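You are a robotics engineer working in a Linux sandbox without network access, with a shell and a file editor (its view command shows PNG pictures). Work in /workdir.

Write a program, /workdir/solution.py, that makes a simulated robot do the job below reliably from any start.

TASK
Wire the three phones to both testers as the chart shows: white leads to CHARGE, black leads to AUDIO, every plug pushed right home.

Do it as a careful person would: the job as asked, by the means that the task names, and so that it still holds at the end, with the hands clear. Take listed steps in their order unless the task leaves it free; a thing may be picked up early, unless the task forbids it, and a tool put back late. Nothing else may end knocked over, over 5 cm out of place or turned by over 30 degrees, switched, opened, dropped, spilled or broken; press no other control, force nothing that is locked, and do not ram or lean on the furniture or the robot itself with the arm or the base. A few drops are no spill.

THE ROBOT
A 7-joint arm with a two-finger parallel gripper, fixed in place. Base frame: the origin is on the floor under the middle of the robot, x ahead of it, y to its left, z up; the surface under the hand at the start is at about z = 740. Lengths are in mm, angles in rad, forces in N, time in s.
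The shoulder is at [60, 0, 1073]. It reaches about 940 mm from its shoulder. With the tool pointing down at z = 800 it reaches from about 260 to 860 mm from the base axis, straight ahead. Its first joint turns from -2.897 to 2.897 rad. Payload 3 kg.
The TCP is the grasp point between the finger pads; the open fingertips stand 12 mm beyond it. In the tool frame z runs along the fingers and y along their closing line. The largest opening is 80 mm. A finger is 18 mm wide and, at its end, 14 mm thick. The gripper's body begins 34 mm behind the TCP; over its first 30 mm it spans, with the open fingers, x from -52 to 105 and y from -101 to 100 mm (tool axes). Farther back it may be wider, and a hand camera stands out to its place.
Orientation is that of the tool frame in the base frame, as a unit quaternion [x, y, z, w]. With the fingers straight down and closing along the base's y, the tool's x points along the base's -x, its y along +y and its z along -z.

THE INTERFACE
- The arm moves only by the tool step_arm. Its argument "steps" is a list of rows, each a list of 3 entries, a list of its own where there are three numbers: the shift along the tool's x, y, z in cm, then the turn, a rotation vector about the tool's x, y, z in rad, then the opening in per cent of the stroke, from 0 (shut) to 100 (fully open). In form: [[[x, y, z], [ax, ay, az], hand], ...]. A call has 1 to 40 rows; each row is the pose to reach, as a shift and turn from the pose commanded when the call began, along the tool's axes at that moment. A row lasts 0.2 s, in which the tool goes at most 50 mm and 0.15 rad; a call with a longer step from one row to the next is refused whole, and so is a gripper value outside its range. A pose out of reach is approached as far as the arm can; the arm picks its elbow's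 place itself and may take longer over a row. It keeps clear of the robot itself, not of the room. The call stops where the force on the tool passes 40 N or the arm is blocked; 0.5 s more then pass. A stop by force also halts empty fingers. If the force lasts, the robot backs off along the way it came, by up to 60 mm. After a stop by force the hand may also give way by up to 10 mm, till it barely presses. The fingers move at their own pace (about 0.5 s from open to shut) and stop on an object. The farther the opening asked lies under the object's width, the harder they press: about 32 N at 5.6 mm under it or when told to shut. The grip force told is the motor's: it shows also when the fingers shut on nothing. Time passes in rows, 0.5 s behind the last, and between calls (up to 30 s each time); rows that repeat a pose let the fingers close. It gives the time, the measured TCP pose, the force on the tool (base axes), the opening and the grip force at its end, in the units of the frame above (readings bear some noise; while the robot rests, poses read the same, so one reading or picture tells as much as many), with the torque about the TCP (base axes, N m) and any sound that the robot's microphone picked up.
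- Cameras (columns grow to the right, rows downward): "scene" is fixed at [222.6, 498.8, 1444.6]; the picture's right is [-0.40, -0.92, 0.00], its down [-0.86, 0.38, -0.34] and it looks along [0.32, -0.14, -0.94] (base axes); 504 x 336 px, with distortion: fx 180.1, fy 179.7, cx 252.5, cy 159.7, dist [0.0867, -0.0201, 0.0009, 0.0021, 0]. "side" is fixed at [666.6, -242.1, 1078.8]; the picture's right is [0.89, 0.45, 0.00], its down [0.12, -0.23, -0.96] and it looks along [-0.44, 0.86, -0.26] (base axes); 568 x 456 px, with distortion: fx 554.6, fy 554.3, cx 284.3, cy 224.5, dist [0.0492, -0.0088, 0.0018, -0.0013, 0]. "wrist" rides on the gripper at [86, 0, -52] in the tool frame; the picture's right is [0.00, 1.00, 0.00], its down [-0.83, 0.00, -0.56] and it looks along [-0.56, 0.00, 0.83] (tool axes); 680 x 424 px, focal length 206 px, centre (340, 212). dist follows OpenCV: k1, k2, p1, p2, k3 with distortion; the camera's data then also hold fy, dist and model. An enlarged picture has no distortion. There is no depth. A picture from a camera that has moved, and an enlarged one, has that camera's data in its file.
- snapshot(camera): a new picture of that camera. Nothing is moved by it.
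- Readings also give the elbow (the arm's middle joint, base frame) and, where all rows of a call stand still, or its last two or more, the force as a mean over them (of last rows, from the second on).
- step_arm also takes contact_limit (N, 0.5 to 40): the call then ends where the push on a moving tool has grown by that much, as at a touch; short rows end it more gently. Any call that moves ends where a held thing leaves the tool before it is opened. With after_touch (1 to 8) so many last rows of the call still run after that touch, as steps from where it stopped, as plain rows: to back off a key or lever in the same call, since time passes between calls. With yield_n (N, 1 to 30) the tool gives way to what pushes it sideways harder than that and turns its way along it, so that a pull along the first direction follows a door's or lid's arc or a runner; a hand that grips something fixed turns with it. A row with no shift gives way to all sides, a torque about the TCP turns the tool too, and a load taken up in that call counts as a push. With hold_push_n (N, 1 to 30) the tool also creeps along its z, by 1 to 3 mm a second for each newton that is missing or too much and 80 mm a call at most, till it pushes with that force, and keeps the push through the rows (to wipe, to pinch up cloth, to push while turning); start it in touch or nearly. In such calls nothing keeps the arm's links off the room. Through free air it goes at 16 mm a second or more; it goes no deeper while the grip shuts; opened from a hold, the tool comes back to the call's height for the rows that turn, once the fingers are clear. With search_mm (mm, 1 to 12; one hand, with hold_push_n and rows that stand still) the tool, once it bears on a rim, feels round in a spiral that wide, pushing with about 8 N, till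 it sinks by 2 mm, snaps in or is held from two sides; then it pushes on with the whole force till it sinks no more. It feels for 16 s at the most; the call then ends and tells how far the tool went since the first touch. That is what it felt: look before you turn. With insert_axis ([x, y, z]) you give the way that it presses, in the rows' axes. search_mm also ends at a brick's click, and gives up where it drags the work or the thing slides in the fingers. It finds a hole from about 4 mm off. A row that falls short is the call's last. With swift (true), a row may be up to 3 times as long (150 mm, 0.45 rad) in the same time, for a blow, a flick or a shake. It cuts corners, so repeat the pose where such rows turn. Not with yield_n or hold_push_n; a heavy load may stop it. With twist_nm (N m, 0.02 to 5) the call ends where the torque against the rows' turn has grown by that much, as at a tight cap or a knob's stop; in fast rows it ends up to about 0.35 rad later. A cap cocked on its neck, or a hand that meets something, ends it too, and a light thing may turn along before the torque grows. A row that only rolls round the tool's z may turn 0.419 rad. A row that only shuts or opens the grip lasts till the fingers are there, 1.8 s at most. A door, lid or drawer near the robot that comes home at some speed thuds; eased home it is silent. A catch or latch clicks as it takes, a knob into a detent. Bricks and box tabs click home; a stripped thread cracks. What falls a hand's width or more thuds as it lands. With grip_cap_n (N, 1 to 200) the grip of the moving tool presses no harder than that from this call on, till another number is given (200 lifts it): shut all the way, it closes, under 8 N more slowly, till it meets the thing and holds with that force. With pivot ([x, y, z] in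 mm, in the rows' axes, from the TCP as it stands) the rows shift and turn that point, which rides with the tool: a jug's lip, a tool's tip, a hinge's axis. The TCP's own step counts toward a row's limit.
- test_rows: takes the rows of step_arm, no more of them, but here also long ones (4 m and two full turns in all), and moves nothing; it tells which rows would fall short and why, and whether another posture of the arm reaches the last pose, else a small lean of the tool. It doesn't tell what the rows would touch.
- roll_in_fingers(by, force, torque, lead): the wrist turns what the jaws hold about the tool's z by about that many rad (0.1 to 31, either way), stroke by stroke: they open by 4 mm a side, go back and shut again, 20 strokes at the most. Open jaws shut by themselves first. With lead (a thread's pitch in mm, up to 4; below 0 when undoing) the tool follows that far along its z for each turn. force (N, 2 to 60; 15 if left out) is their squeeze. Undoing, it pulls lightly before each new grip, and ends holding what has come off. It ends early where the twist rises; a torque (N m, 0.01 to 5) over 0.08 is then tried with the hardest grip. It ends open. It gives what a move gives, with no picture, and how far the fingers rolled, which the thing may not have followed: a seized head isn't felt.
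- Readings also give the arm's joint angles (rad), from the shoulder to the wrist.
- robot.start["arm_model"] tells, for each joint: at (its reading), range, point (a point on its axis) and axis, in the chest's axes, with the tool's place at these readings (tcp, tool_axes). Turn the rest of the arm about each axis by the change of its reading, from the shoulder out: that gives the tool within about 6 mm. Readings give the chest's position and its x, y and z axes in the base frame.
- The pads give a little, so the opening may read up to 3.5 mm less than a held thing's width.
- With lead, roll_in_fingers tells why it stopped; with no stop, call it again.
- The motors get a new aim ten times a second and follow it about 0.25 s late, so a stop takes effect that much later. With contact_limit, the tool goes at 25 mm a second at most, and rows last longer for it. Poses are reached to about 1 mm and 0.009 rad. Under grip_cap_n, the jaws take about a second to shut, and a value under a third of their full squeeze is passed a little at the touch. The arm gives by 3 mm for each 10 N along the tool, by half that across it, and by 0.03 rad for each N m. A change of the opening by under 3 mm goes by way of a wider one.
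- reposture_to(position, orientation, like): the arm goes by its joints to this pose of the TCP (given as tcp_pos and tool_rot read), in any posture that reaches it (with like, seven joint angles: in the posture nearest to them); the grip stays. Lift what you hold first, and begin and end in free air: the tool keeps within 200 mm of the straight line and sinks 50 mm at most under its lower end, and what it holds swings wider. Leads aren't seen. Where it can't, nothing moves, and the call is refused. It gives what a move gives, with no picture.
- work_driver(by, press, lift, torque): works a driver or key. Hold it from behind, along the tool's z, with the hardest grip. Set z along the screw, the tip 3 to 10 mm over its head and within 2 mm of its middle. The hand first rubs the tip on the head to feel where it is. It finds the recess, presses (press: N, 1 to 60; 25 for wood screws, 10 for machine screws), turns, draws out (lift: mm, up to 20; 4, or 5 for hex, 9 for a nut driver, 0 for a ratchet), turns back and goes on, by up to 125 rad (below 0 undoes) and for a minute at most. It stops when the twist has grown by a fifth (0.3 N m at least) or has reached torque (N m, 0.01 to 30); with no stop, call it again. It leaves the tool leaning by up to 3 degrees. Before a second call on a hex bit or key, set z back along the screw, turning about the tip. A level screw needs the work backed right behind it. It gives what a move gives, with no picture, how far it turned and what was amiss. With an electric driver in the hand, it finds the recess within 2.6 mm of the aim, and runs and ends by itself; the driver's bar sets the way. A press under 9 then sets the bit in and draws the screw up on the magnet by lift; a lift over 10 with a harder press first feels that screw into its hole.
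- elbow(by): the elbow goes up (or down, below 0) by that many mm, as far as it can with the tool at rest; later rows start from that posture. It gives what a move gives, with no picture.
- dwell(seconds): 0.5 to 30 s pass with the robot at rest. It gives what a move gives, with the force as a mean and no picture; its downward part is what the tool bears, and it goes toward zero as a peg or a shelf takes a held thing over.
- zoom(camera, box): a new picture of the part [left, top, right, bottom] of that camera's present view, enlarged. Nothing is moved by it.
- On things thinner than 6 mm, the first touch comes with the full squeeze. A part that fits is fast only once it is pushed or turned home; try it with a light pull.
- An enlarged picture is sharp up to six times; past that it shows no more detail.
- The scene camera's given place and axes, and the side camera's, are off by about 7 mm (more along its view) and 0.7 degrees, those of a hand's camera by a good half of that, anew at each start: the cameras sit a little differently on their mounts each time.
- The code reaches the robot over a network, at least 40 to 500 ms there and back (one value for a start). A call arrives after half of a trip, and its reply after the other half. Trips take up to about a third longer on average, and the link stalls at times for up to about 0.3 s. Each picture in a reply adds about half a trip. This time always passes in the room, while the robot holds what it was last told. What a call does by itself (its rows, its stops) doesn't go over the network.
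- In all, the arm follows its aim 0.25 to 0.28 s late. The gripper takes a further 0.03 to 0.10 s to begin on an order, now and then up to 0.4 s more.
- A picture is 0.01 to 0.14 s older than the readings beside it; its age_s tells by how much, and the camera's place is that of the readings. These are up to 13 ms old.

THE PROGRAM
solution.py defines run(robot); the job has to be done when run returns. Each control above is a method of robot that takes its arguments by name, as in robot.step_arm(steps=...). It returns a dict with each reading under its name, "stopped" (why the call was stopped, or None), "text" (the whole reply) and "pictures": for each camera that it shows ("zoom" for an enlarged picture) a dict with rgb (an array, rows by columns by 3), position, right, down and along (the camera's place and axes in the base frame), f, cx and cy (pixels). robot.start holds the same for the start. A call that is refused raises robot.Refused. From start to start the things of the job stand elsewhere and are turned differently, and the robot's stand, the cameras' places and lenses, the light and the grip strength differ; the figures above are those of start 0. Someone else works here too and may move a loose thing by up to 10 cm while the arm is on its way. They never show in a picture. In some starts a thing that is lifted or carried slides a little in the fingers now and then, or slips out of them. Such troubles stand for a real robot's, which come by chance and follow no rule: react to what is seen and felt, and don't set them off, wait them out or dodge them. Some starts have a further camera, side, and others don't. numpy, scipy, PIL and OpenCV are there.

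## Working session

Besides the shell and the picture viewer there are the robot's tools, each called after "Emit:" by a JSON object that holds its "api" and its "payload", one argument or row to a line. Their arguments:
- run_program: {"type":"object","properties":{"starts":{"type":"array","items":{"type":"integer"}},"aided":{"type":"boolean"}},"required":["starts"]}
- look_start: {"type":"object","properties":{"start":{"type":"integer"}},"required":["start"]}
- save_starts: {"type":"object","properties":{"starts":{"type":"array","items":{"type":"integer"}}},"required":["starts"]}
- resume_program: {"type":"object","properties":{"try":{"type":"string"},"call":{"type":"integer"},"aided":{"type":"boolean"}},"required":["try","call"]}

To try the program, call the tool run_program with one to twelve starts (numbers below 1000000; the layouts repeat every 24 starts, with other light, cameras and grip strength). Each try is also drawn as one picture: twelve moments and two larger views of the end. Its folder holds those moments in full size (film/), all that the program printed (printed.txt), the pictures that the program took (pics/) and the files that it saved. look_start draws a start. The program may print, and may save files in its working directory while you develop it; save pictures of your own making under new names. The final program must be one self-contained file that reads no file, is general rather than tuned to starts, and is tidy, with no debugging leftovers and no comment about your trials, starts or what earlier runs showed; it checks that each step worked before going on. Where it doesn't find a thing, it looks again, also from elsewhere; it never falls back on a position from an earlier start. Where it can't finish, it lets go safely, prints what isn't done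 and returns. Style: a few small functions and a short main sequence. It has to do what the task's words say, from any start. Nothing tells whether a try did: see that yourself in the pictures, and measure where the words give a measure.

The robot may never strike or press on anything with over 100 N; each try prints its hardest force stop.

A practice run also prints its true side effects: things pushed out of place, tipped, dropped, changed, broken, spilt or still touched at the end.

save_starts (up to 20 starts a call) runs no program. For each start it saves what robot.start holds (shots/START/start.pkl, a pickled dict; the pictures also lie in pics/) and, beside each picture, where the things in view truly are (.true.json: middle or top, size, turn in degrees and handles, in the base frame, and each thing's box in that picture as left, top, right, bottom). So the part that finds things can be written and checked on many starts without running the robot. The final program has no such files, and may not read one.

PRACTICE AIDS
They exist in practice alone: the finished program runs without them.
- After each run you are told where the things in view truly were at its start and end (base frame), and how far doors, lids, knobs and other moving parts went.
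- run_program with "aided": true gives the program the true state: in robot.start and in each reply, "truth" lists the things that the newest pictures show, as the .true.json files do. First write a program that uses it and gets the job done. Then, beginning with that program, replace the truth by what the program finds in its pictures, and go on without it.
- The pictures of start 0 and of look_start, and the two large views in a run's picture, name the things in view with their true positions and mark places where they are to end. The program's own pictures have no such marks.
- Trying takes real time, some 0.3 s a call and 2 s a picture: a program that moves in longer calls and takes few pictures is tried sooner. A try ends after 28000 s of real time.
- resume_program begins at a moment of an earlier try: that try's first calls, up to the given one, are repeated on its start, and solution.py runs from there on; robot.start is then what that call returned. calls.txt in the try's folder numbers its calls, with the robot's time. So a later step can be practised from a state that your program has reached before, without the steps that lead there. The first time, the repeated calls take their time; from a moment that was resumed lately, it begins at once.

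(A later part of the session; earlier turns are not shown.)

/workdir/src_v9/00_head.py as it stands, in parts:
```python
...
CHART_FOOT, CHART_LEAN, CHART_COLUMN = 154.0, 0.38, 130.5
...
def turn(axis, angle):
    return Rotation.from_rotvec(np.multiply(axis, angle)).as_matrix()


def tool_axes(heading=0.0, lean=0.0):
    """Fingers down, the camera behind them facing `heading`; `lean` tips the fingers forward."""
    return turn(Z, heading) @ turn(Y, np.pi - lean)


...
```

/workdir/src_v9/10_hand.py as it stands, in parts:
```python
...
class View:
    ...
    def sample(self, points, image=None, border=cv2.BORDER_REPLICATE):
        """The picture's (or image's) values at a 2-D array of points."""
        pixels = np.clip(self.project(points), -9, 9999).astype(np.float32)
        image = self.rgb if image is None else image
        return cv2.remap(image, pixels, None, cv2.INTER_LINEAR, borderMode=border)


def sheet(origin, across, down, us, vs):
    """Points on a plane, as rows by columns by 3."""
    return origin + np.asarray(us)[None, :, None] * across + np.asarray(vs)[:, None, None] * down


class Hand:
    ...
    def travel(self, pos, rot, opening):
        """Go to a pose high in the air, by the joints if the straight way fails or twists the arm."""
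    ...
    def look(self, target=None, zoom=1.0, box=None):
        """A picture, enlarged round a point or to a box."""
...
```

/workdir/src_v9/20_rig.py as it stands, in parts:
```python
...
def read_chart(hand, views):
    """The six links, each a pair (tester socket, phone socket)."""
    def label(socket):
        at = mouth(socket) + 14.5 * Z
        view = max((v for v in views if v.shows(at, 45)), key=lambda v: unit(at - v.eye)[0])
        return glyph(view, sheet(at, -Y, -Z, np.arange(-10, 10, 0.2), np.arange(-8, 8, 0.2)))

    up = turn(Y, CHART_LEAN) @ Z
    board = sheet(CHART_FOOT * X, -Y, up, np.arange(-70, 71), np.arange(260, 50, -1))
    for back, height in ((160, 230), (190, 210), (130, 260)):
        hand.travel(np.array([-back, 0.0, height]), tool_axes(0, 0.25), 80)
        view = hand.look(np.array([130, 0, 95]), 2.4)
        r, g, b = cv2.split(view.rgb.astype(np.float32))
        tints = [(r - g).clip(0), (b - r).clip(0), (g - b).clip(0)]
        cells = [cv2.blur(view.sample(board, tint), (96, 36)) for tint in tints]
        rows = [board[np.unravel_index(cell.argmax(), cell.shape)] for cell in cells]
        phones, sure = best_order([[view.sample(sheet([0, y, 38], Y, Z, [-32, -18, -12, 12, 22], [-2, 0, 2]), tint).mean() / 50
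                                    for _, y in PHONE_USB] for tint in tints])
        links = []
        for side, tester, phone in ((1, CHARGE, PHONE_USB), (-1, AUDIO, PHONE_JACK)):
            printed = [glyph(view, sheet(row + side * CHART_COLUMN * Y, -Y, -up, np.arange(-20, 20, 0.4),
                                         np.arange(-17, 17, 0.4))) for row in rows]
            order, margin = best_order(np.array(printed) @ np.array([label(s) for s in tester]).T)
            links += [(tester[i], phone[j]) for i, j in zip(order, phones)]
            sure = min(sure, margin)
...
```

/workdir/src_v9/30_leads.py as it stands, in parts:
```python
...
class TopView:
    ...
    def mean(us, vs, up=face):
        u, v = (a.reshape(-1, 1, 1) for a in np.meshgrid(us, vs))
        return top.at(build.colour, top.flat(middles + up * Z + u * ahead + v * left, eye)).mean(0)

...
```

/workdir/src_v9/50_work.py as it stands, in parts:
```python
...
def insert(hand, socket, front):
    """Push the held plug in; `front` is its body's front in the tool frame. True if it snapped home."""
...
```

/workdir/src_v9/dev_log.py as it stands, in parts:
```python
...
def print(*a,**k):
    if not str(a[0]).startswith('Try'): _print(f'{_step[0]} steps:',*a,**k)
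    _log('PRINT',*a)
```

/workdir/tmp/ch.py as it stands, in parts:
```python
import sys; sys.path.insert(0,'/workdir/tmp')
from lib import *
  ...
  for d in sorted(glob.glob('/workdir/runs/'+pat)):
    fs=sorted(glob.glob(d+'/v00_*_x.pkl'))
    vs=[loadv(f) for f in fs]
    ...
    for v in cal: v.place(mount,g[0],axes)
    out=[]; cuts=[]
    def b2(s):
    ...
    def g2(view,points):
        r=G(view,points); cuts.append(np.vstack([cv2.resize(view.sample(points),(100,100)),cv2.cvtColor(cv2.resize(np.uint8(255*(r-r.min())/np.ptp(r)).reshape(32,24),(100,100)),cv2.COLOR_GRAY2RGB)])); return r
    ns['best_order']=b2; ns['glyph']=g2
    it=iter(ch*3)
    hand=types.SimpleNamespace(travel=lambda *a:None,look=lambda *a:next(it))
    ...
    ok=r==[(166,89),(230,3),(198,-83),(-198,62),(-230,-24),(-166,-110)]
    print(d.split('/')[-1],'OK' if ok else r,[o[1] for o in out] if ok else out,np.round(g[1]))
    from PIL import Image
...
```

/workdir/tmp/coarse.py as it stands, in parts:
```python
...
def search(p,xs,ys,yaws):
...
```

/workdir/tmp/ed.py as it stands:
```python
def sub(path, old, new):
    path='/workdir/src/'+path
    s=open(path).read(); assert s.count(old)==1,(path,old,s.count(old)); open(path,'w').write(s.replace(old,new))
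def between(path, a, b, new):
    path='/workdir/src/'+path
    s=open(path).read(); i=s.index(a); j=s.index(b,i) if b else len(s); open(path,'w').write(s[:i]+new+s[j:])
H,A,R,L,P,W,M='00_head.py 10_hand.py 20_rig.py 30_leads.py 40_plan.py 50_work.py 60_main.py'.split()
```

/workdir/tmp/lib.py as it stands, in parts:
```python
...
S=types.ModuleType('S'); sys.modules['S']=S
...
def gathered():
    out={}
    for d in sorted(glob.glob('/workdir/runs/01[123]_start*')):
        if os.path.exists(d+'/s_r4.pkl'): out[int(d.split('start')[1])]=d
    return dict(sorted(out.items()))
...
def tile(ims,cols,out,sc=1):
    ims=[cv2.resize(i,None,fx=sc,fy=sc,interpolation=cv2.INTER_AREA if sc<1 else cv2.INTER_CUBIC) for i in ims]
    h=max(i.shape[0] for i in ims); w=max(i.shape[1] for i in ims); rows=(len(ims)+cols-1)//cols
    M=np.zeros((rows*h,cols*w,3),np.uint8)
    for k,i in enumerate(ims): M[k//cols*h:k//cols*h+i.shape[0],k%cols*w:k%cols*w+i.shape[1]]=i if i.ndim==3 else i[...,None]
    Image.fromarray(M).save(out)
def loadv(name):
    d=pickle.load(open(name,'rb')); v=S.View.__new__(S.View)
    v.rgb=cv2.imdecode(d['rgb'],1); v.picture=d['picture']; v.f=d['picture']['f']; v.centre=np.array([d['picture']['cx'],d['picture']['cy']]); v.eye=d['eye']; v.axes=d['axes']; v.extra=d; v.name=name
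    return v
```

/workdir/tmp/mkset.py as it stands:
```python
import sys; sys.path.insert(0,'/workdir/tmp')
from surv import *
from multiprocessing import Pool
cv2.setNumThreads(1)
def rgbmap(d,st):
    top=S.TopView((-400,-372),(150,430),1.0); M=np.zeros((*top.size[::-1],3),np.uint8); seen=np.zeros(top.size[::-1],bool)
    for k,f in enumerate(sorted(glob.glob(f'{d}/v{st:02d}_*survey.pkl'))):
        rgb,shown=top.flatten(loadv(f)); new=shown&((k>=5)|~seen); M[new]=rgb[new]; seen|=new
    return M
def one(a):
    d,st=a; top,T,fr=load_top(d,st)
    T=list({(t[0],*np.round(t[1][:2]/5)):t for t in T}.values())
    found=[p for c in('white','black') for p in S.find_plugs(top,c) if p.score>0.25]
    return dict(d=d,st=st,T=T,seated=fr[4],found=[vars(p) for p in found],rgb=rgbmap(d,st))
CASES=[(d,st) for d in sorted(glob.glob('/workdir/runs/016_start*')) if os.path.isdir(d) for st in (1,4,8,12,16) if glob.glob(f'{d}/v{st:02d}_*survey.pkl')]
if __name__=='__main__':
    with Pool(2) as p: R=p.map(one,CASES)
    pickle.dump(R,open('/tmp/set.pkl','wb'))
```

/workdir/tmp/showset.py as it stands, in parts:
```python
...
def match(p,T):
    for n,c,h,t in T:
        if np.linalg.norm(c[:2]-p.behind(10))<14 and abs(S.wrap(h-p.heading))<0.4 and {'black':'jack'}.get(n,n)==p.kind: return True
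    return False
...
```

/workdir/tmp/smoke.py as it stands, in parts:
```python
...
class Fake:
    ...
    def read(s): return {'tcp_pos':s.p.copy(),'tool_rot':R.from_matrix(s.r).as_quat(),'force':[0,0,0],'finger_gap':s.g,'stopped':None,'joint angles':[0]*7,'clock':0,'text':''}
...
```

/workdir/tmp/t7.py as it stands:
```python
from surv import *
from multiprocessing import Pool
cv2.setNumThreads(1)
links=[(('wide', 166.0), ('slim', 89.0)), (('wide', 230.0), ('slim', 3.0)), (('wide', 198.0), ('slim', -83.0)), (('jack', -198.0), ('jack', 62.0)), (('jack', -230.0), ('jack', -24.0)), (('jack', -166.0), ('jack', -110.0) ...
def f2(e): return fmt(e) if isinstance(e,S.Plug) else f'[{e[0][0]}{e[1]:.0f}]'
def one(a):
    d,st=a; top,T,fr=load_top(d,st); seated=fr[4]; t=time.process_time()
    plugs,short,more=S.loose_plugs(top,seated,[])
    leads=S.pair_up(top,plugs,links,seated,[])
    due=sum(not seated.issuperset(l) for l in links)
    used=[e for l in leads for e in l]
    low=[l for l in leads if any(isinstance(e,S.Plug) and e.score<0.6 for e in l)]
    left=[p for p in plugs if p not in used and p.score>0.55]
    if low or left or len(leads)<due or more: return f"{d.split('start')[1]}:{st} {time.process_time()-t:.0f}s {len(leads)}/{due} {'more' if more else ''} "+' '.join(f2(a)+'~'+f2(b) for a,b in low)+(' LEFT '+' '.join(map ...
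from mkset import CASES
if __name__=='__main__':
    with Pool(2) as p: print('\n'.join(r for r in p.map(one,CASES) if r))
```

View /tmp/a.png

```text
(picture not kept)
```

```bash
cd /workdir/tmp; cat > ch2.py <<'EOF'
import sys; sys.path.insert(0,'/workdir/tmp')
from lib import *
ims=[]
upv=S.turn(S.Y,S.CHART_LEAN)@S.Z
board=S.sheet(S.CHART_FOOT*S.X,-S.Y,upv,np.arange(-200,201),np.arange(290,0,-1))
for d in sorted(glob.glob('/workdir/runs/'+sys.argv[1])):
    vs=[loadv(f) for f in sorted(glob.glob(d+'/v00_*_x.pkl'))]
    c=[v for v in vs if 470<v.f<520][0]
    im=c.sample(board).copy(); cv2.line(im,(200,0),(200,290),(255,0,255)); cv2.rectangle(im,(130,30),(270,240),(255,0,255)); cv2.putText(im,d[-3:],(5,20),0,0.6,(255,0,255),2); ims.append(im)
tile(ims,4,'/tmp/a.png',0.85)
EOF
python ch2.py '027*'
```

```text
(no output)
```

View /tmp/a.png

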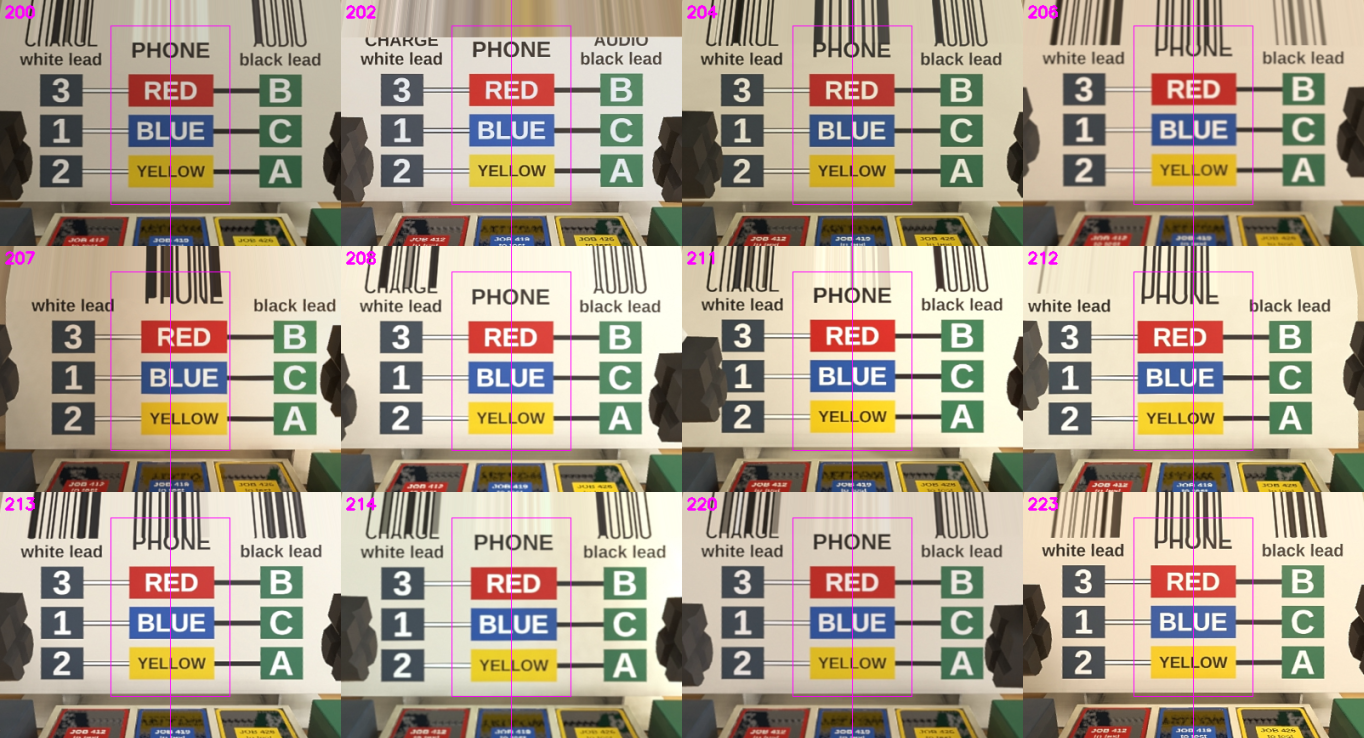

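```bash
cd /workdir/tmp; cat > e1.py <<'EOF'
from ed import *
sub(R,'''    board = sheet(CHART_FOOT * X, -Y, up, np.arange(-70, 71), np.arange(260, 50, -1))
    for back, height in ((160, 230), (190, 210), (130, 260)):
        hand.travel(np.array([-back, 0.0, height]), tool_axes(0, 0.25), 80)
        view = hand.look(np.array([130, 0, 95]), 2.4)
''','''    board, middle = sheet(CHART_FOOT * X, -Y, up, np.arange(-130, 131), np.arange(260, 50, -1)), 0.0
    for back, height in ((160, 230), (190, 210), (130, 260), (160, 230)):
        hand.travel(np.array([-back, middle, height]), tool_axes(0, 0.25), 80)
        view = hand.look(np.array([130, middle, 95]), 2.4)
''')
sub(R,'''        cells = [cv2.blur(view.sample(board, tint), (96, 36)) for tint in tints]
        rows = [board[np.unravel_index(cell.argmax(), cell.shape)] for cell in cells]
''','''        cells = [cv2.blur(view.sample(board, tint), (96, 36), borderType=cv2.BORDER_CONSTANT) for tint in tints]
        rows = [board[np.unravel_index(cell.argmax(), cell.shape)] for cell in cells]
        middle = np.median(rows, axis=0)[1]
''')
EOF
python e1.py; sed -i 's/it=iter(ch\*3)/it=iter(ch*4)/; s/r=G(view,points); /r=G(view,points); offs.append(points.mean((0,1))); /; s/out=\[\]; cuts=\[\]/out=[]; cuts=[]; offs=[]/; s/np.round(g\[1\]))/"layout",int(d.split("start")[1])%24,np.round(offs[0]-[0,130.5,0]))/' ch.py; python ch.py '01[89]*' '02*' 2>&1 | awk '{k=$(NF-4)" "$(NF-3); print}' | sort -t't' -k4 | awk '{printf "%s\n",$0}' > /tmp/ch.txt; wc -l /tmp/ch.txt; grep -v OK /tmp/ch.txt | head; sed -E 's/.*layout//' /tmp/ch.txt | sort -n | awk '!s[$1]++' ; grep "layout 15" /tmp/ch.txt
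```

```text
90 /tmp/ch.txt
 0 [222.   0. 171.]
 1 [222.   1. 171.]
 2 [221.  -2. 168.]
 3 [222.   0. 171.]
 4 [222.   0. 171.]
 5 [222. -27. 170.]
 6 [222.   0. 171.]
 7 [222.   0. 170.]
 8 [222.  -1. 171.]
 9 [222.   0. 171.]
 10 [222.   0. 169.]
 11 [223.  -1. 172.]
 12 [222.   0. 170.]
 13 [222.   0. 171.]
 14 [222.  -1. 171.]
 15 [222. -15. 169.]
 16 [222.   0. 170.]
 17 [222.   0. 171.]
 18 [222.   0. 170.]
 19 [222.   0. 170.]
 20 [222.  15. 170.]
 21 [222.   0. 170.]
 22 [222.  -2. 169.]
 23 [222.  -1. 170.]
018_start39 OK [5.03, 0.91, 0.94] layout 15 [222. -15. 169.]
027_start207 OK [3.18, 0.91, 1.08] layout 15 [222. -18. 170.]
```

```bash
cd /workdir/tmp; python steps.py '027_start220:0-14' '027_start204:0-16' '027_start206:0-22'; cat sv2.py
```

```text
##### 027_start220 37 steps ['PRINT All twelve plugs are home.']
1 w(-77,70,4|94)>[w230] x100 
2 s(-72,23,-30|99)>[s3] x100 
3 w(-31,156,-22|99)>[w166] x100 sk0.30  
4 s(-44,115,-17|99)>[s89] x100 
5 j(-60,-136,11|90)>[j-166] x96 
6 j(-69,-94,9|90)>[j-110] x98 
7 j(-90,-224,-9|83)>[j-198] x98 
8 j(-95,-267,-6|78)>[j62] x97 
9 j(-75,-65,-2|96)>[j-230] x97 
10 w(-15,309,-15|90)>[w198] x99 
11 s(-22,271,23|100)>[s-83] x100 CABLE  
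12 s(-108,330,77|97)>[s-83] x100 e16,-12  
13 j(-13,-15,-41|46)>[j-24] ODD x49 
14 j(-144,-93,-19|40)>[j-24] ODD x55@z11.3 e-12,-16 c11 !the fingers shut to 3.8 mm 
##### 027_start204 16 steps ['PRINT All twelve plugs are home.']
1 w(-38,64,-17|91)>[w230] x100 c1 
2 s(-50,25,-11|100)>[s3] x100 S 
3 j(-66,-124,-11|92)>[j-110] x96 
4 j(-73,-164,-2|88)>[j-166] x99 
5 j(-63,-225,15|81)>[j-198] x97 
6 j(-51,-266,17|77)>[j62] x98 
7 j(-80,-71,-17|93)>[j-230] x94 
8 j(-13,-20,-41|64)>[j-24] x72 CABLE e4,16  
9 s(-38,102,-28|100)>[s89] x100 sk0.15  
10 w(-36,140,-37|99)>[w166] x100 sk0.30 e4,0 c10 S 
11 w(-71,142,13|91)>[w198] x100 
12 s(-41,135,-41|96)>[s-83] x79 sk0.30 e8,-16  S 
13 j(-83,5,-163|68)>[j-24] x44@z22.7 
14 EXTRA j(-82,7,-152|50)>[j-24] x43@z14.8 
15 [w166]0.90 PUSH STOP j(-84,2,-174|63)>[j-24] x58 CABLE e0,-28  !the fingers shut to 0.0 mm (12 seats)
16 j(-72,17,-120|50)>[j-24] x92@z8.6 e4,-16 c147 S S PUSH (13 seats)
##### 027_start206 22 steps ['PRINT All twelve plugs are home.']
1 j(-42,-57,0|97)>[j-230] x96 
2 j(-47,-13,5|97)>[j-24] x93 
3 j(-65,-117,-30|93)>[j-110] x81 S 
4 j(-84,-150,-19|93)>[j-166] x87 
5 w(-78,179,-11|97)>[w198] x100 S 
6 s(-74,131,6|99)>[s-83] x100 S 
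7 w(-36,67,-17|85)>[w166] x100 S 
8 s(-30,25,4|97)>[s89] x100 S 
9 s(-96,201,39|78)>[s3] x93 PLUG sk-0.30 e4,12  
10 s(-94,232,32|97)>[s3] x100 S 
11 w(-95,176,54|54)>[w230] x71 sk0.15 e-20,4  S 
12 j(58,-332,-34|96)>[j-198] x88 CABLE sk0.30  
13 j(-63,-288,-15|80)>[j-198] x94 S 
14 j(-3,-276,-34|76)>[j62] x71 !the plug cannot be reached 
15 j(-59,-237,-26|40)>[j62] x29@z25.6 
16 j(-191,-157,153|48)>[j62] ODD x43 (11 seats)
17 j(-3,-276,-34|83)>[j62] x73 !the plug cannot be reached 
18 j(-59,-237,-26|41)>[j62] x27@z36.9 
19 j(-191,-157,152|51)>[j62] ODD x41 sk-0.15  !the fingers shut to 3.1 mm 
20 j(-52,-244,-32|45)>[j62] x25 
21 DRAW [j-198] POP S 
22 [j-198]1.00 PUSH j(-60,-280,-66|72)>[j62] x89 sk0.60  (24 seats)
from t7 import *
from mkset import rgbmap
def draw(a):
    d,st=a; top,T,fr=load_top(d,st); seated=fr[4]; M=rgbmap(d,st)
    plugs,short,more=S.loose_plugs(top,seated,[])
    M=np.ascontiguousarray(M.transpose(1,0,2)[::-1,::-1]); px=lambda p:(int(429-p[1]),int(149-p[0]))
    for p in plugs:
        cv2.arrowedLine(M,px(p.behind(-14)),px(p.behind(-30)),(255,0,0),1,tipLength=0.4); cv2.putText(M,f'{p.kind[0]}{p.score*100:.0f}',px(p.behind(-34)),0,0.4,(0,0,255),1)
    for n,c,h,t in T: cv2.circle(M,px(c),2,(0,255,0),-1)
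    cv2.putText(M,f"{d.split('start')[1]}:{st} "+' '.join(map(f2,seated)),(5,80),0,0.45,(255,255,255),1)
    return M[60:490]
if __name__=='__main__':
    C=[(f'/workdir/runs/{sys.argv[1]}_start'+a.split(':')[0],int(a.split(':')[1])) for a in sys.argv[2:]]
    with Pool(2) as p: tile(p.map(draw,C),2,'/tmp/a.png')
```

```bash
cd /workdir/tmp; python sv2.py 027 220:9 220:10 220:13 206:14
```

```text
(no output)
```

View /tmp/a.png

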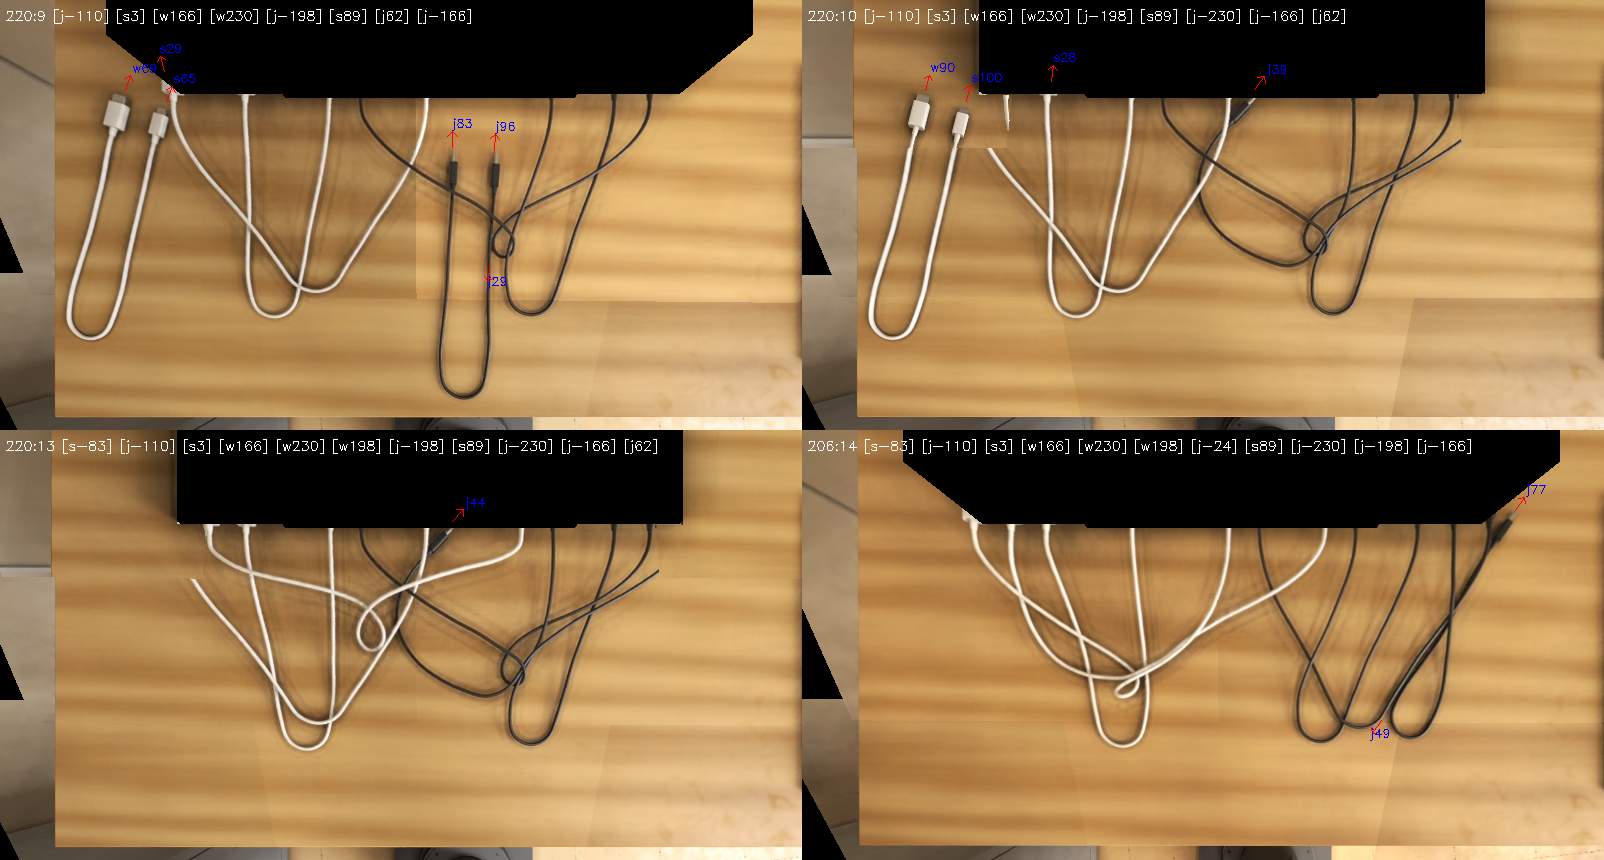

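```bash
cd /workdir/tmp; cat > fm.py <<'EOF'
import sys,re,glob,numpy as np
rows=[]
for pat in sys.argv[1:]:
  for d in sorted(glob.glob('/workdir/runs/'+pat)):
    if not glob.glob(d+'/log.txt'): continue
    blks=open(d+'/log.txt').read().split('===== step ')[1:]
    P=r'([wsj])\((-?\d+),(-?\d+),(-?\d+)\|(\d+)\)'
    link={166:89,230:3,198:-83,-198:62,-230:-24,-166:-110}; link.update({v:k for k,v in list(link.items())})
    for i,b in enumerate(blks[:-1]):
        m=re.search(r'\*\* move ('+P+r') -> \[[wsj](-?\d+)\]\n',b); L=re.search(r'\*\* leads \S+ (.*)',b)
        if not m or not L or 'pushed True' not in b: continue
        lead=[l.split('~') for l in L[1].split() if m[1] in l]
        if not lead: continue
        mate=[e for e in lead[0] if e!=m[1]][0]; mm=re.match(P,mate)
        if not mm: continue
        ax,ay,ah=map(int,m.groups()[2:5]); bx,by,bh=map(int,mm.groups()[1:4]); s=int(m[7]); s2=link[s]
        n=0; after=None
        for b2 in blks[i+1:]:
            m2=re.search(r'\*\* move ('+P+r') -> \[[wsj]%d\]'%s2,b2)
            if m2:
                n+=1; after=after or tuple(map(int,m2.groups()[2:5]))
                if 'pushed True' in b2: break
        rows.append((d.split('/')[-1].replace('_start','/'),i+1,ax,ay,ah,bx,by,bh,s,s2,(s-ay)*np.sign(by-ay),(s2-by)*np.sign(ay-by),n,after))
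R=np.array([r[2:13] for r in rows])
print('first carry toward the mate (mm): n, share troubled, mean steps')
for lo,hi in zip([-400,-150,-100,-60,-25,25,60,100,150],[-150,-100,-60,-25,25,60,100,150,400]):
    k=(R[:,8]>=lo)&(R[:,8]<hi)
    if k.any(): print(lo,hi,k.sum(),round((R[k,10]>1).mean(),2),round(R[k,10].mean(),2))
import collections
G=collections.defaultdict(list)
for r in rows: G[(int(r[0].split('/')[1])%24,r[8],round(r[3]/25))].append(r)
for k,v in sorted(G.items()):
    if np.mean([r[12] for r in v])>1.2: r=v[-1]; print(k[0],r[0],r[1],'a',r[2:5],'b',r[5:8],'->',r[8:10],'toward',r[10],'alt',r[11],'after',r[13],[r[12] for r in v])
EOF
python fm.py '01[89]*' '02*'
```

```text
first carry toward the mate (mm): n, share troubled, mean steps
-400 -150 148 0.14 1.53
-150 -100 24 0.0 1.0
-100 -60 23 0.04 1.13
-60 -25 82 0.09 1.65
-25 25 128 0.04 1.12
25 60 2 0.0 1.0
60 100 13 0.15 1.62
100 150 32 0.5 1.75
150 400 42 0.4 1.93
1 021/25 9 a (-37, 243, -11) b (-28, 285, -13) -> (3, 230) toward -240 alt 55 after (-147, 164, 69) [2]
4 027/220 9 a (-75, -65, -2) b (-73, -23, 0) -> (-230, -24) toward -165 alt 1 after (-13, -15, -41) [12, 2, 1, 3, 5, 2, 20]
4 027/220 10 a (-15, 309, -15) b (-26, 268, -15) -> (198, -83) toward 111 alt -351 after (-22, 271, 23) [2, 2, 2, 2, 2, 2, 2]
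6 018/30 7 a (-45, -74, 9) b (-50, -32, 9) -> (-230, -24) toward -156 alt -8 after (-47, -29, 23) [4]
6 018/30 14 a (-71, 193, -30) b (-48, 228, -32) -> (-83, 198) toward -276 alt 30 after (-78, 213, -136) [2]
7 027/223 1 a (-71, -69, 23) b (-91, -34, 23) -> (-230, -24) toward -161 alt -10 after (-91, -32, 34) [1, 1, 1, 1, 1, 1, 1, 16, 1, 1]
7 027/223 10 a (49, -324, 17) b (34, -285, 17) -> (-166, -110) toward 158 alt -175 after (29, -287, 2) [2, 1, 1, 2, 1, 2, 2]
7 019/55 14 a (-41, -144, 17) b (-32, -188, 2) -> (-110, -166) toward -34 alt 22 after (-24, -189, 6) [7]
7 022/103 13 a (-60, -217, -9) b (-82, -240, -38) -> (62, -198) toward -279 alt 42 after (-94, -159, -62) [2]
8 027/200 15 a (10, -323, -11) b (-58, -219, 2) -> (62, -198) toward 385 alt -21 after (-43, -207, -41) [2, 1]
8 027/200 6 a (-59, 245, 43) b (-13, 68, 54) -> (230, 3) toward 15 alt -65 after (-14, 68, 56) [2]
9 022/105 8 a (-71, -65, -38) b (-55, -25, -45) -> (-230, -24) toward -165 alt -1 after (-21, 7, -28) [2]
9 022/105 6 a (-152, -209, -11) b (-147, -157, -9) -> (62, -198) toward 271 alt 41 after (-143, -166, -52) [2, 1]
9 022/105 11 a (7, 316, -11) b (2, 274, -9) -> (198, -83) toward 118 alt -357 after (1, 276, 6) [2]
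9 022/105 1 a (-99, 57, -6) b (-89, 14, 2) -> (230, 3) toward -173 alt -11 after (-88, 14, 2) [2]
9 018/33 7 a (7, 318, -11) b (2, 276, -9) -> (230, 3) toward 88 alt -273 after (0, 277, -5) [2]
10 027/202 5 a (-108, 141, 6) b (-108, 102, 4) -> (198, -83) toward -57 alt -185 after (-97, 99, 9) [2, 2, 1, 1, 1]
11 018/35 12 a (-60, 195, -47) b (-17, 280, 4) -> (198, -83) toward 3 alt 363 after (-13, 282, 23) [2]
12 027/204 7 a (-80, -71, -17) b (-78, -27, -4) -> (-230, -24) toward -159 alt -3 after (-13, -20, -41) [1, 4, 5]
12 024/156 7 a (-51, -267, 13) b (-61, -226, 15) -> (62, -198) toward 329 alt -28 after (-46, -217, -32) [1, 4, 1, 1]
12 027/204 9 a (-38, 102, -28) b (-37, 142, -30) -> (89, 166) toward -13 alt -24 after (-36, 140, -37) [8, 1]
12 023/132 11 a (-68, 137, 17) b (-69, 90, -26) -> (166, 89) toward -29 alt -1 after (-29, 107, -32) [20]
14 027/206 13 a (-63, -288, -15) b (8, -280, -30) -> (-198, 62) toward 90 alt -342 after (-3, -276, -34) [1, 9, 8]
14 027/206 10 a (-94, 232, 32) b (-103, 187, 60) -> (3, 230) toward 229 alt 43 after (-95, 176, 54) [14, 4, 1, 2, 5, 1, 1]
14 024/158 17 a (-95, 240, 54) b (-72, 190, 54) -> (3, 230) toward 237 alt 40 after (-73, 188, 62) [3]
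16 027/208 7 a (-170, 190, 2) b (-167, 147, 2) -> (230, 3) toward -40 alt -144 after (-156, 116, -45) [2]
18 018/42 7 a (-54, -52, -2) b (-52, -10, -2) -> (-230, -24) toward -178 alt 14 after (-50, -12, -11) [5]
19 024/163 18 a (-74, -228, -4) b (-75, -271, -6) -> (-198, 62) toward -30 alt 333 after (-75, -270, -2) [3]
19 019/43 11 a (-77, -268, -4) b (-75, -226, -4) -> (62, -198) toward 330 alt -28 after (-106, -227, 165) [2]
19 023/139 9 a (-76, 130, -73) b (-60, 165, -21) -> (89, 166) toward -41 alt -1 after (-27, 178, -13) [24]
19 027/211 17 a (-69, 274, 22) b (-54, 235, 21) -> (166, 89) toward 108 alt -146 after (-52, 237, 45) [2, 1, 2]
19 024/187 26 a (-48, 114, 23) b (-52, 77, -13) -> (198, -83) toward -84 alt -160 after (-17, 183, -33) [4]
20 027/212 10 a (-70, -58, -17) b (-67, -16, -4) -> (-230, -24) toward -172 alt 8 after (-16, -4, -9) [1, 2]
20 027/212 7 a (-15, -102, -26) b (-12, -147, -23) -> (-110, -166) toward 8 alt -19 after (-22, -143, -15) [2]
21 024/165 13 a (-59, -134, 37) b (-14, -292, -23) -> (-110, -166) toward -24 alt 126 after (-17, -296, -38) [7]
21 024/165 8 a (-45, 66, 0) b (-45, 24, 0) -> (230, 3) toward -164 alt -21 after (-44, 24, 0) [4, 1, 1, 1, 1]
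22 027/214 18 a (14, -319, -15) b (25, -278, -15) -> (-198, 62) toward 121 alt -340 after (1, -277, -13) [2, 3, 2, 2, 2]
22 024/166 14 a (14, -319, -15) b (27, -279, -15) -> (-166, -110) toward 153 alt -169 after (23, -278, -9) [2]
22 027/214 15 a (-67, 268, 10) b (-97, 226, -37) -> (-83, 198) toward 351 alt -28 after (-132, 83, -101) [2]
22 023/142 10 a (-95, 355, 38) b (82, 292, 22) -> (198, -83) toward 157 alt -375 after (72, 291, 26) [4]
23 023/143 9 a (-29, 51, 34) b (-61, 14, 15) -> (230, 3) toward -179 alt -11 after (-13, -6, 19) [2, 2]
```

```bash
cd /workdir/tmp; cat >> fm.py <<'EOF'
print('---')
for name,c in (('short first, then long away',lambda r:abs(r[10])<45 and r[11]<-100),('short first, then long across',lambda r:abs(r[10])<45 and r[11]>100),('long away first, then short',lambda r:r[10]<-100 and abs(r[11])<45),('both short',lambda r:abs(r[10])<45 and abs(r[11])<45)):
    for col in 'wj':
        v=[r for r in rows if c(r) and (r[8] in(-198,62,-230,-24,-166,-110))==(col=='j') and np.hypot(r[2]-r[5],r[3]-r[6])<55]
        if v: print(name,col,len(v),round(np.mean([r[12]>1 for r in v]),2),round(np.mean([r[12] for r in v]),2),'mate moved',np.round(np.percentile([np.hypot(r[13][0]-r[5],r[13][1]-r[6]) for r in v if r[13]],[50,75,90])))
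for r in rows:
    if r[13] and np.hypot(r[13][0]-r[5],r[13][1]-r[6])>20 and np.hypot(r[2]-r[5],r[3]-r[6])<55: print(int(r[0].split('/')[1])%24,r[0],r[1],'a',r[2:5],'b',r[5:8],'->',r[8:10],'after',r[13],r[12])
EOF
python fm.py '01[89]*' '02*' | sed -n '/^---/,$p' | sort -n | cut -c1-120
```

```text
---
both short j 68 0.03 1.1 mate moved [ 2.  9. 22.]
both short w 46 0.07 2.07 mate moved [ 1.  1. 33.]
long away first, then short j 63 0.22 2.11 mate moved [ 4. 21. 60.]
long away first, then short w 59 0.08 1.12 mate moved [ 4.  5. 11.]
short first, then long across j 16 0.06 1.12 mate moved [1. 2. 3.]
short first, then long away j 18 0.0 1.0 mate moved [1. 5. 5.]
short first, then long away w 30 0.03 1.03 mate moved [ 2. 16. 20.]
1 021/25 13 a (-85, -271, -56) b (-60, -236, -37) -> (-24, -230) after (-68, -203, -41) 1
1 021/25 9 a (-37, 243, -11) b (-28, 285, -13) -> (3, 230) after (-147, 164, 69) 2
4 018/28 9 a (-75, -65, -2) b (-72, -24, -2) -> (-230, -24) after (-14, -15, -41) 12
4 019/52 9 a (-75, -66, -5) b (-73, -24, -2) -> (-230, -24) after (-13, -16, -41) 2
4 021/28 12 a (-15, 308, -19) b (-27, 266, -19) -> (198, -83) after (-121, 204, 45) 2
4 021/28 9 a (-74, -67, -4) b (-72, -24, 0) -> (-230, -24) after (-79, -81, 4) 1
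4 022/100 9 a (-74, -67, -5) b (-79, -23, -2) -> (-230, -24) after (-153, -96, -56) 3
4 023/124 9 a (-75, -67, -4) b (-72, -24, -2) -> (-230, -24) after (-144, -95, -23) 5
4 024/148 9 a (-75, -66, -2) b (-72, -24, -2) -> (-230, -24) after (-14, -15, -41) 2
4 027/220 9 a (-75, -65, -2) b (-73, -23, 0) -> (-230, -24) after (-13, -15, -41) 20
5 021/29 9 a (-53, 235, -9) b (-49, 277, -9) -> (3, 230) after (-223, -47, 90) 1
6 018/30 14 a (-71, 193, -30) b (-48, 228, -32) -> (-83, 198) after (-78, 213, -136) 2
6 018/30 5 a (-113, -224, 11) b (-120, -178, 2) -> (62, -198) after (-117, -157, -26) 1
7 018/31 23 a (-96, -328, -37) b (-85, -298, -15) -> (-198, 62) after (-52, -291, -17) 1
7 021/31 11 a (-59, -208, 15) b (-75, -230, -15) -> (-166, -110) after (-25, -266, 11) 1
7 021/55 10 a (47, -325, 17) b (33, -285, 19) -> (-166, -110) after (-102, -236, -49) 1
7 022/103 10 a (46, -324, 17) b (32, -284, 19) -> (-166, -110) after (4, -292, -6) 1
7 022/103 13 a (-60, -217, -9) b (-82, -240, -38) -> (62, -198) after (-94, -159, -62) 2
7 024/151 10 a (48, -324, 19) b (34, -285, 19) -> (-166, -110) after (14, -289, -2) 1
8 021/32 3 a (-85, 216, -13) b (-77, 258, -13) -> (-83, 198) after (-121, 221, 60) 1
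8 021/32 7 a (-105, 76, 23) b (-106, 45, 11) -> (230, 3) after (-42, 27, -9) 1
8 027/200 3 a (-84, 216, -9) b (-77, 257, -13) -> (-83, 198) after (-118, 225, 58) 1
9 022/105 14 a (-32, -170, 2) b (-29, -121, 11) -> (-166, -110) after (-63, -41, 4) 1
9 022/105 8 a (-71, -65, -38) b (-55, -25, -45) -> (-230, -24) after (-21, 7, -28) 2
10 019/34 9 a (-108, 102, 6) b (-108, 141, 17) -> (89, 166) after (-85, 120, -26) 1
12 021/36 9 a (-76, -27, -4) b (-81, -70, -6) -> (-24, -230) after (-69, -88, 6) 1
12 022/108 14 a (-73, 92, -26) b (-72, 137, 17) -> (89, 166) after (-74, 20, -19) 8
12 023/132 11 a (-68, 137, 17) b (-69, 90, -26) -> (166, 89) after (-29, 107, -32) 20
12 024/156 12 a (-86, 85, -15) b (-105, 58, -60) -> (198, -83) after (-88, 79, -73) 1
12 024/180 14 a (-71, 141, 19) b (-72, 98, -22) -> (166, 89) after (-21, 114, -43) 1
12 024/180 7 a (-81, -70, -11) b (-77, -28, -4) -> (-230, -24) after (-14, -20, -41) 4
12 027/204 11 a (-71, 142, 13) b (-75, 96, -30) -> (198, -83) after (-41, 135, -41) 1
12 027/204 7 a (-80, -71, -17) b (-78, -27, -4) -> (-230, -24) after (-13, -20, -41) 5
13 019/37 11 a (-65, 39, -23) b (-78, 0, -41) -> (230, 3) after (-48, -29, -11) 1
14 018/38 12 a (-99, 217, 45) b (-133, 212, 91) -> (3, 230) after (-94, 197, 60) 14
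14 018/38 7 a (-37, 68, -15) b (-49, 27, -15) -> (166, 89) after (-28, 25, 6) 1
14 019/62 10 a (-98, 218, 45) b (-132, 213, 88) -> (3, 230) after (-93, 196, 58) 4
14 019/62 5 a (-79, 179, -11) b (-90, 137, -17) -> (198, -83) after (-70, 130, 6) 1
14 021/38 7 a (-36, 68, -15) b (-48, 27, -15) -> (166, 89) after (-26, 25, 6) 1
14 021/38 9 a (-99, 218, 45) b (-133, 213, 88) -> (3, 230) after (-145, 135, 13) 1
14 021/62 5 a (-79, 180, -11) b (-90, 138, -15) -> (198, -83) after (-71, 131, 6) 1
14 021/62 7 a (-37, 68, -15) b (-49, 27, -15) -> (166, 89) after (-28, 26, 4) 1
14 021/62 9 a (-98, 218, 45) b (-130, 213, 86) -> (3, 230) after (-93, 191, 52) 2
14 022/110 9 a (-98, 216, 45) b (-128, 211, 84) -> (3, 230) after (-34, 96, 52) 5
14 023/134 9 a (-98, 215, 45) b (-131, 210, 86) -> (3, 230) after (-61, 117, 5) 1
16 018/40 11 a (-167, 148, 5) b (-170, 189, 2) -> (89, 166) after (-166, 225, 71) 1
16 027/208 12 a (-51, -257, 28) b (-70, -220, 26) -> (62, -198) after (-45, -202, -13) 1
16 027/208 7 a (-170, 190, 2) b (-167, 147, 2) -> (230, 3) after (-156, 116, -45) 2
17 018/41 5 a (-81, -51, -22) b (-66, -11, -19) -> (-230, -24) after (-17, 3, -32) 1
17 022/113 11 a (-103, 101, -2) b (-100, 143, 11) -> (89, 166) after (-67, 141, 19) 1
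17 022/113 5 a (-81, -52, -22) b (-65, -12, -19) -> (-230, -24) after (-15, 2, -30) 1
19 019/43 10 a (-91, -89, 9) b (-99, -36, 9) -> (-230, -24) after (-86, -19, 37) 1
19 019/43 11 a (-77, -268, -4) b (-75, -226, -4) -> (62, -198) after (-106, -227, 165) 2
19 019/43 5 a (-82, -130, -11) b (-89, -167, -19) -> (-110, -166) after (-68, -174, 9) 1
19 021/43 21 a (-68, 275, 19) b (-53, 234, 17) -> (166, 89) after (-6, 190, -2) 2
19 021/43 5 a (-81, -130, -11) b (-89, -167, -19) -> (-110, -166) after (-68, -174, 9) 1
19 022/115 10 a (-86, -59, 17) b (-100, -37, 11) -> (-230, -24) after (-75, -8, 22) 1
19 022/115 14 a (-77, 222, 7) b (-48, 190, 9) -> (-83, 198) after (-33, 208, 34) 1
19 022/115 3 a (-81, -129, -9) b (-89, -166, -19) -> (-110, -166) after (-67, -174, 9) 1
19 023/139 1 a (-82, -130, -11) b (-89, -167, -19) -> (-110, -166) after (-68, -174, 9) 1
19 023/139 17 a (-55, 234, 15) b (-69, 274, 19) -> (-83, 198) after (-93, 256, 50) 1
19 023/139 9 a (-76, 130, -73) b (-60, 165, -21) -> (89, 166) after (-27, 178, -13) 24
19 024/163 25 a (-102, -16, 11) b (-92, -56, 5) -> (-230, -24) after (-99, -24, 28) 2
19 024/163 4 a (-81, -131, -11) b (-89, -168, -19) -> (-110, -166) after (-66, -176, 6) 1
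19 024/187 16 a (-82, -130, -11) b (-90, -167, -19) -> (-110, -166) after (-67, -176, 6) 1
19 024/187 26 a (-48, 114, 23) b (-52, 77, -13) -> (198, -83) after (-17, 183, -33) 4
19 026/163 5 a (-82, -130, -9) b (-88, -167, -19) -> (-110, -166) after (-67, -176, 6) 1
19 026/187 3 a (-34, 155, -19) b (-49, 180, -5) -> (89, 166) after (-40, 201, 2) 1
19 026/187 5 a (-82, -131, -11) b (-89, -167, -19) -> (-110, -166) after (-69, -175, 6) 1
19 027/211 6 a (-81, -131, -11) b (-88, -167, -19) -> (-110, -166) after (-68, -175, 6) 1
20 027/212 10 a (-70, -58, -17) b (-67, -16, -4) -> (-230, -24) after (-16, -4, -9) 2
21 021/45 12 a (-11, -280, 9) b (-4, -324, 6) -> (-198, 62) after (-135, -202, -28) 1
21 021/45 9 a (-70, 144, 0) b (-68, 103, 2) -> (166, 89) after (-64, 136, -5) 1
21 027/213 3 a (-106, -50, -9) b (-116, -93, -13) -> (-166, -110) after (-57, -124, 30) 1
22 019/46 10 a (13, -319, -15) b (24, -278, -15) -> (-198, 62) after (2, -278, -13) 2
22 019/46 8 a (-68, -134, -2) b (-75, -160, 2) -> (-110, -166) after (-58, -174, 11) 1
22 021/46 18 a (13, -319, -15) b (25, -278, -15) -> (-198, 62) after (-111, -226, -52) 3
22 022/118 14 a (15, -319, -15) b (25, -278, -15) -> (-198, 62) after (2, -278, -13) 2
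22 027/214 15 a (-67, 268, 10) b (-97, 226, -37) -> (-83, 198) after (-132, 83, -101) 2
22 027/214 18 a (14, -319, -15) b (25, -278, -15) -> (-198, 62) after (1, -277, -13) 2
23 019/47 12 a (85, -324, 21) b (67, -285, 23) -> (-198, 62) after (29, -297, 9) 1
23 019/47 5 a (-116, 264, 5) b (-113, 222, 4) -> (166, 89) after (-80, 233, 71) 1
23 019/47 9 a (-30, 48, 32) b (-61, 13, 13) -> (230, 3) after (-13, -4, 19) 2
23 023/143 12 a (84, -324, 22) b (67, -285, 23) -> (-198, 62) after (29, -298, 9) 1
23 023/143 7 a (-116, 264, 4) b (-113, 222, 4) -> (166, 89) after (-78, 232, 69) 1
23 023/143 9 a (-29, 51, 34) b (-61, 14, 15) -> (230, 3) after (-13, -6, 19) 2
```

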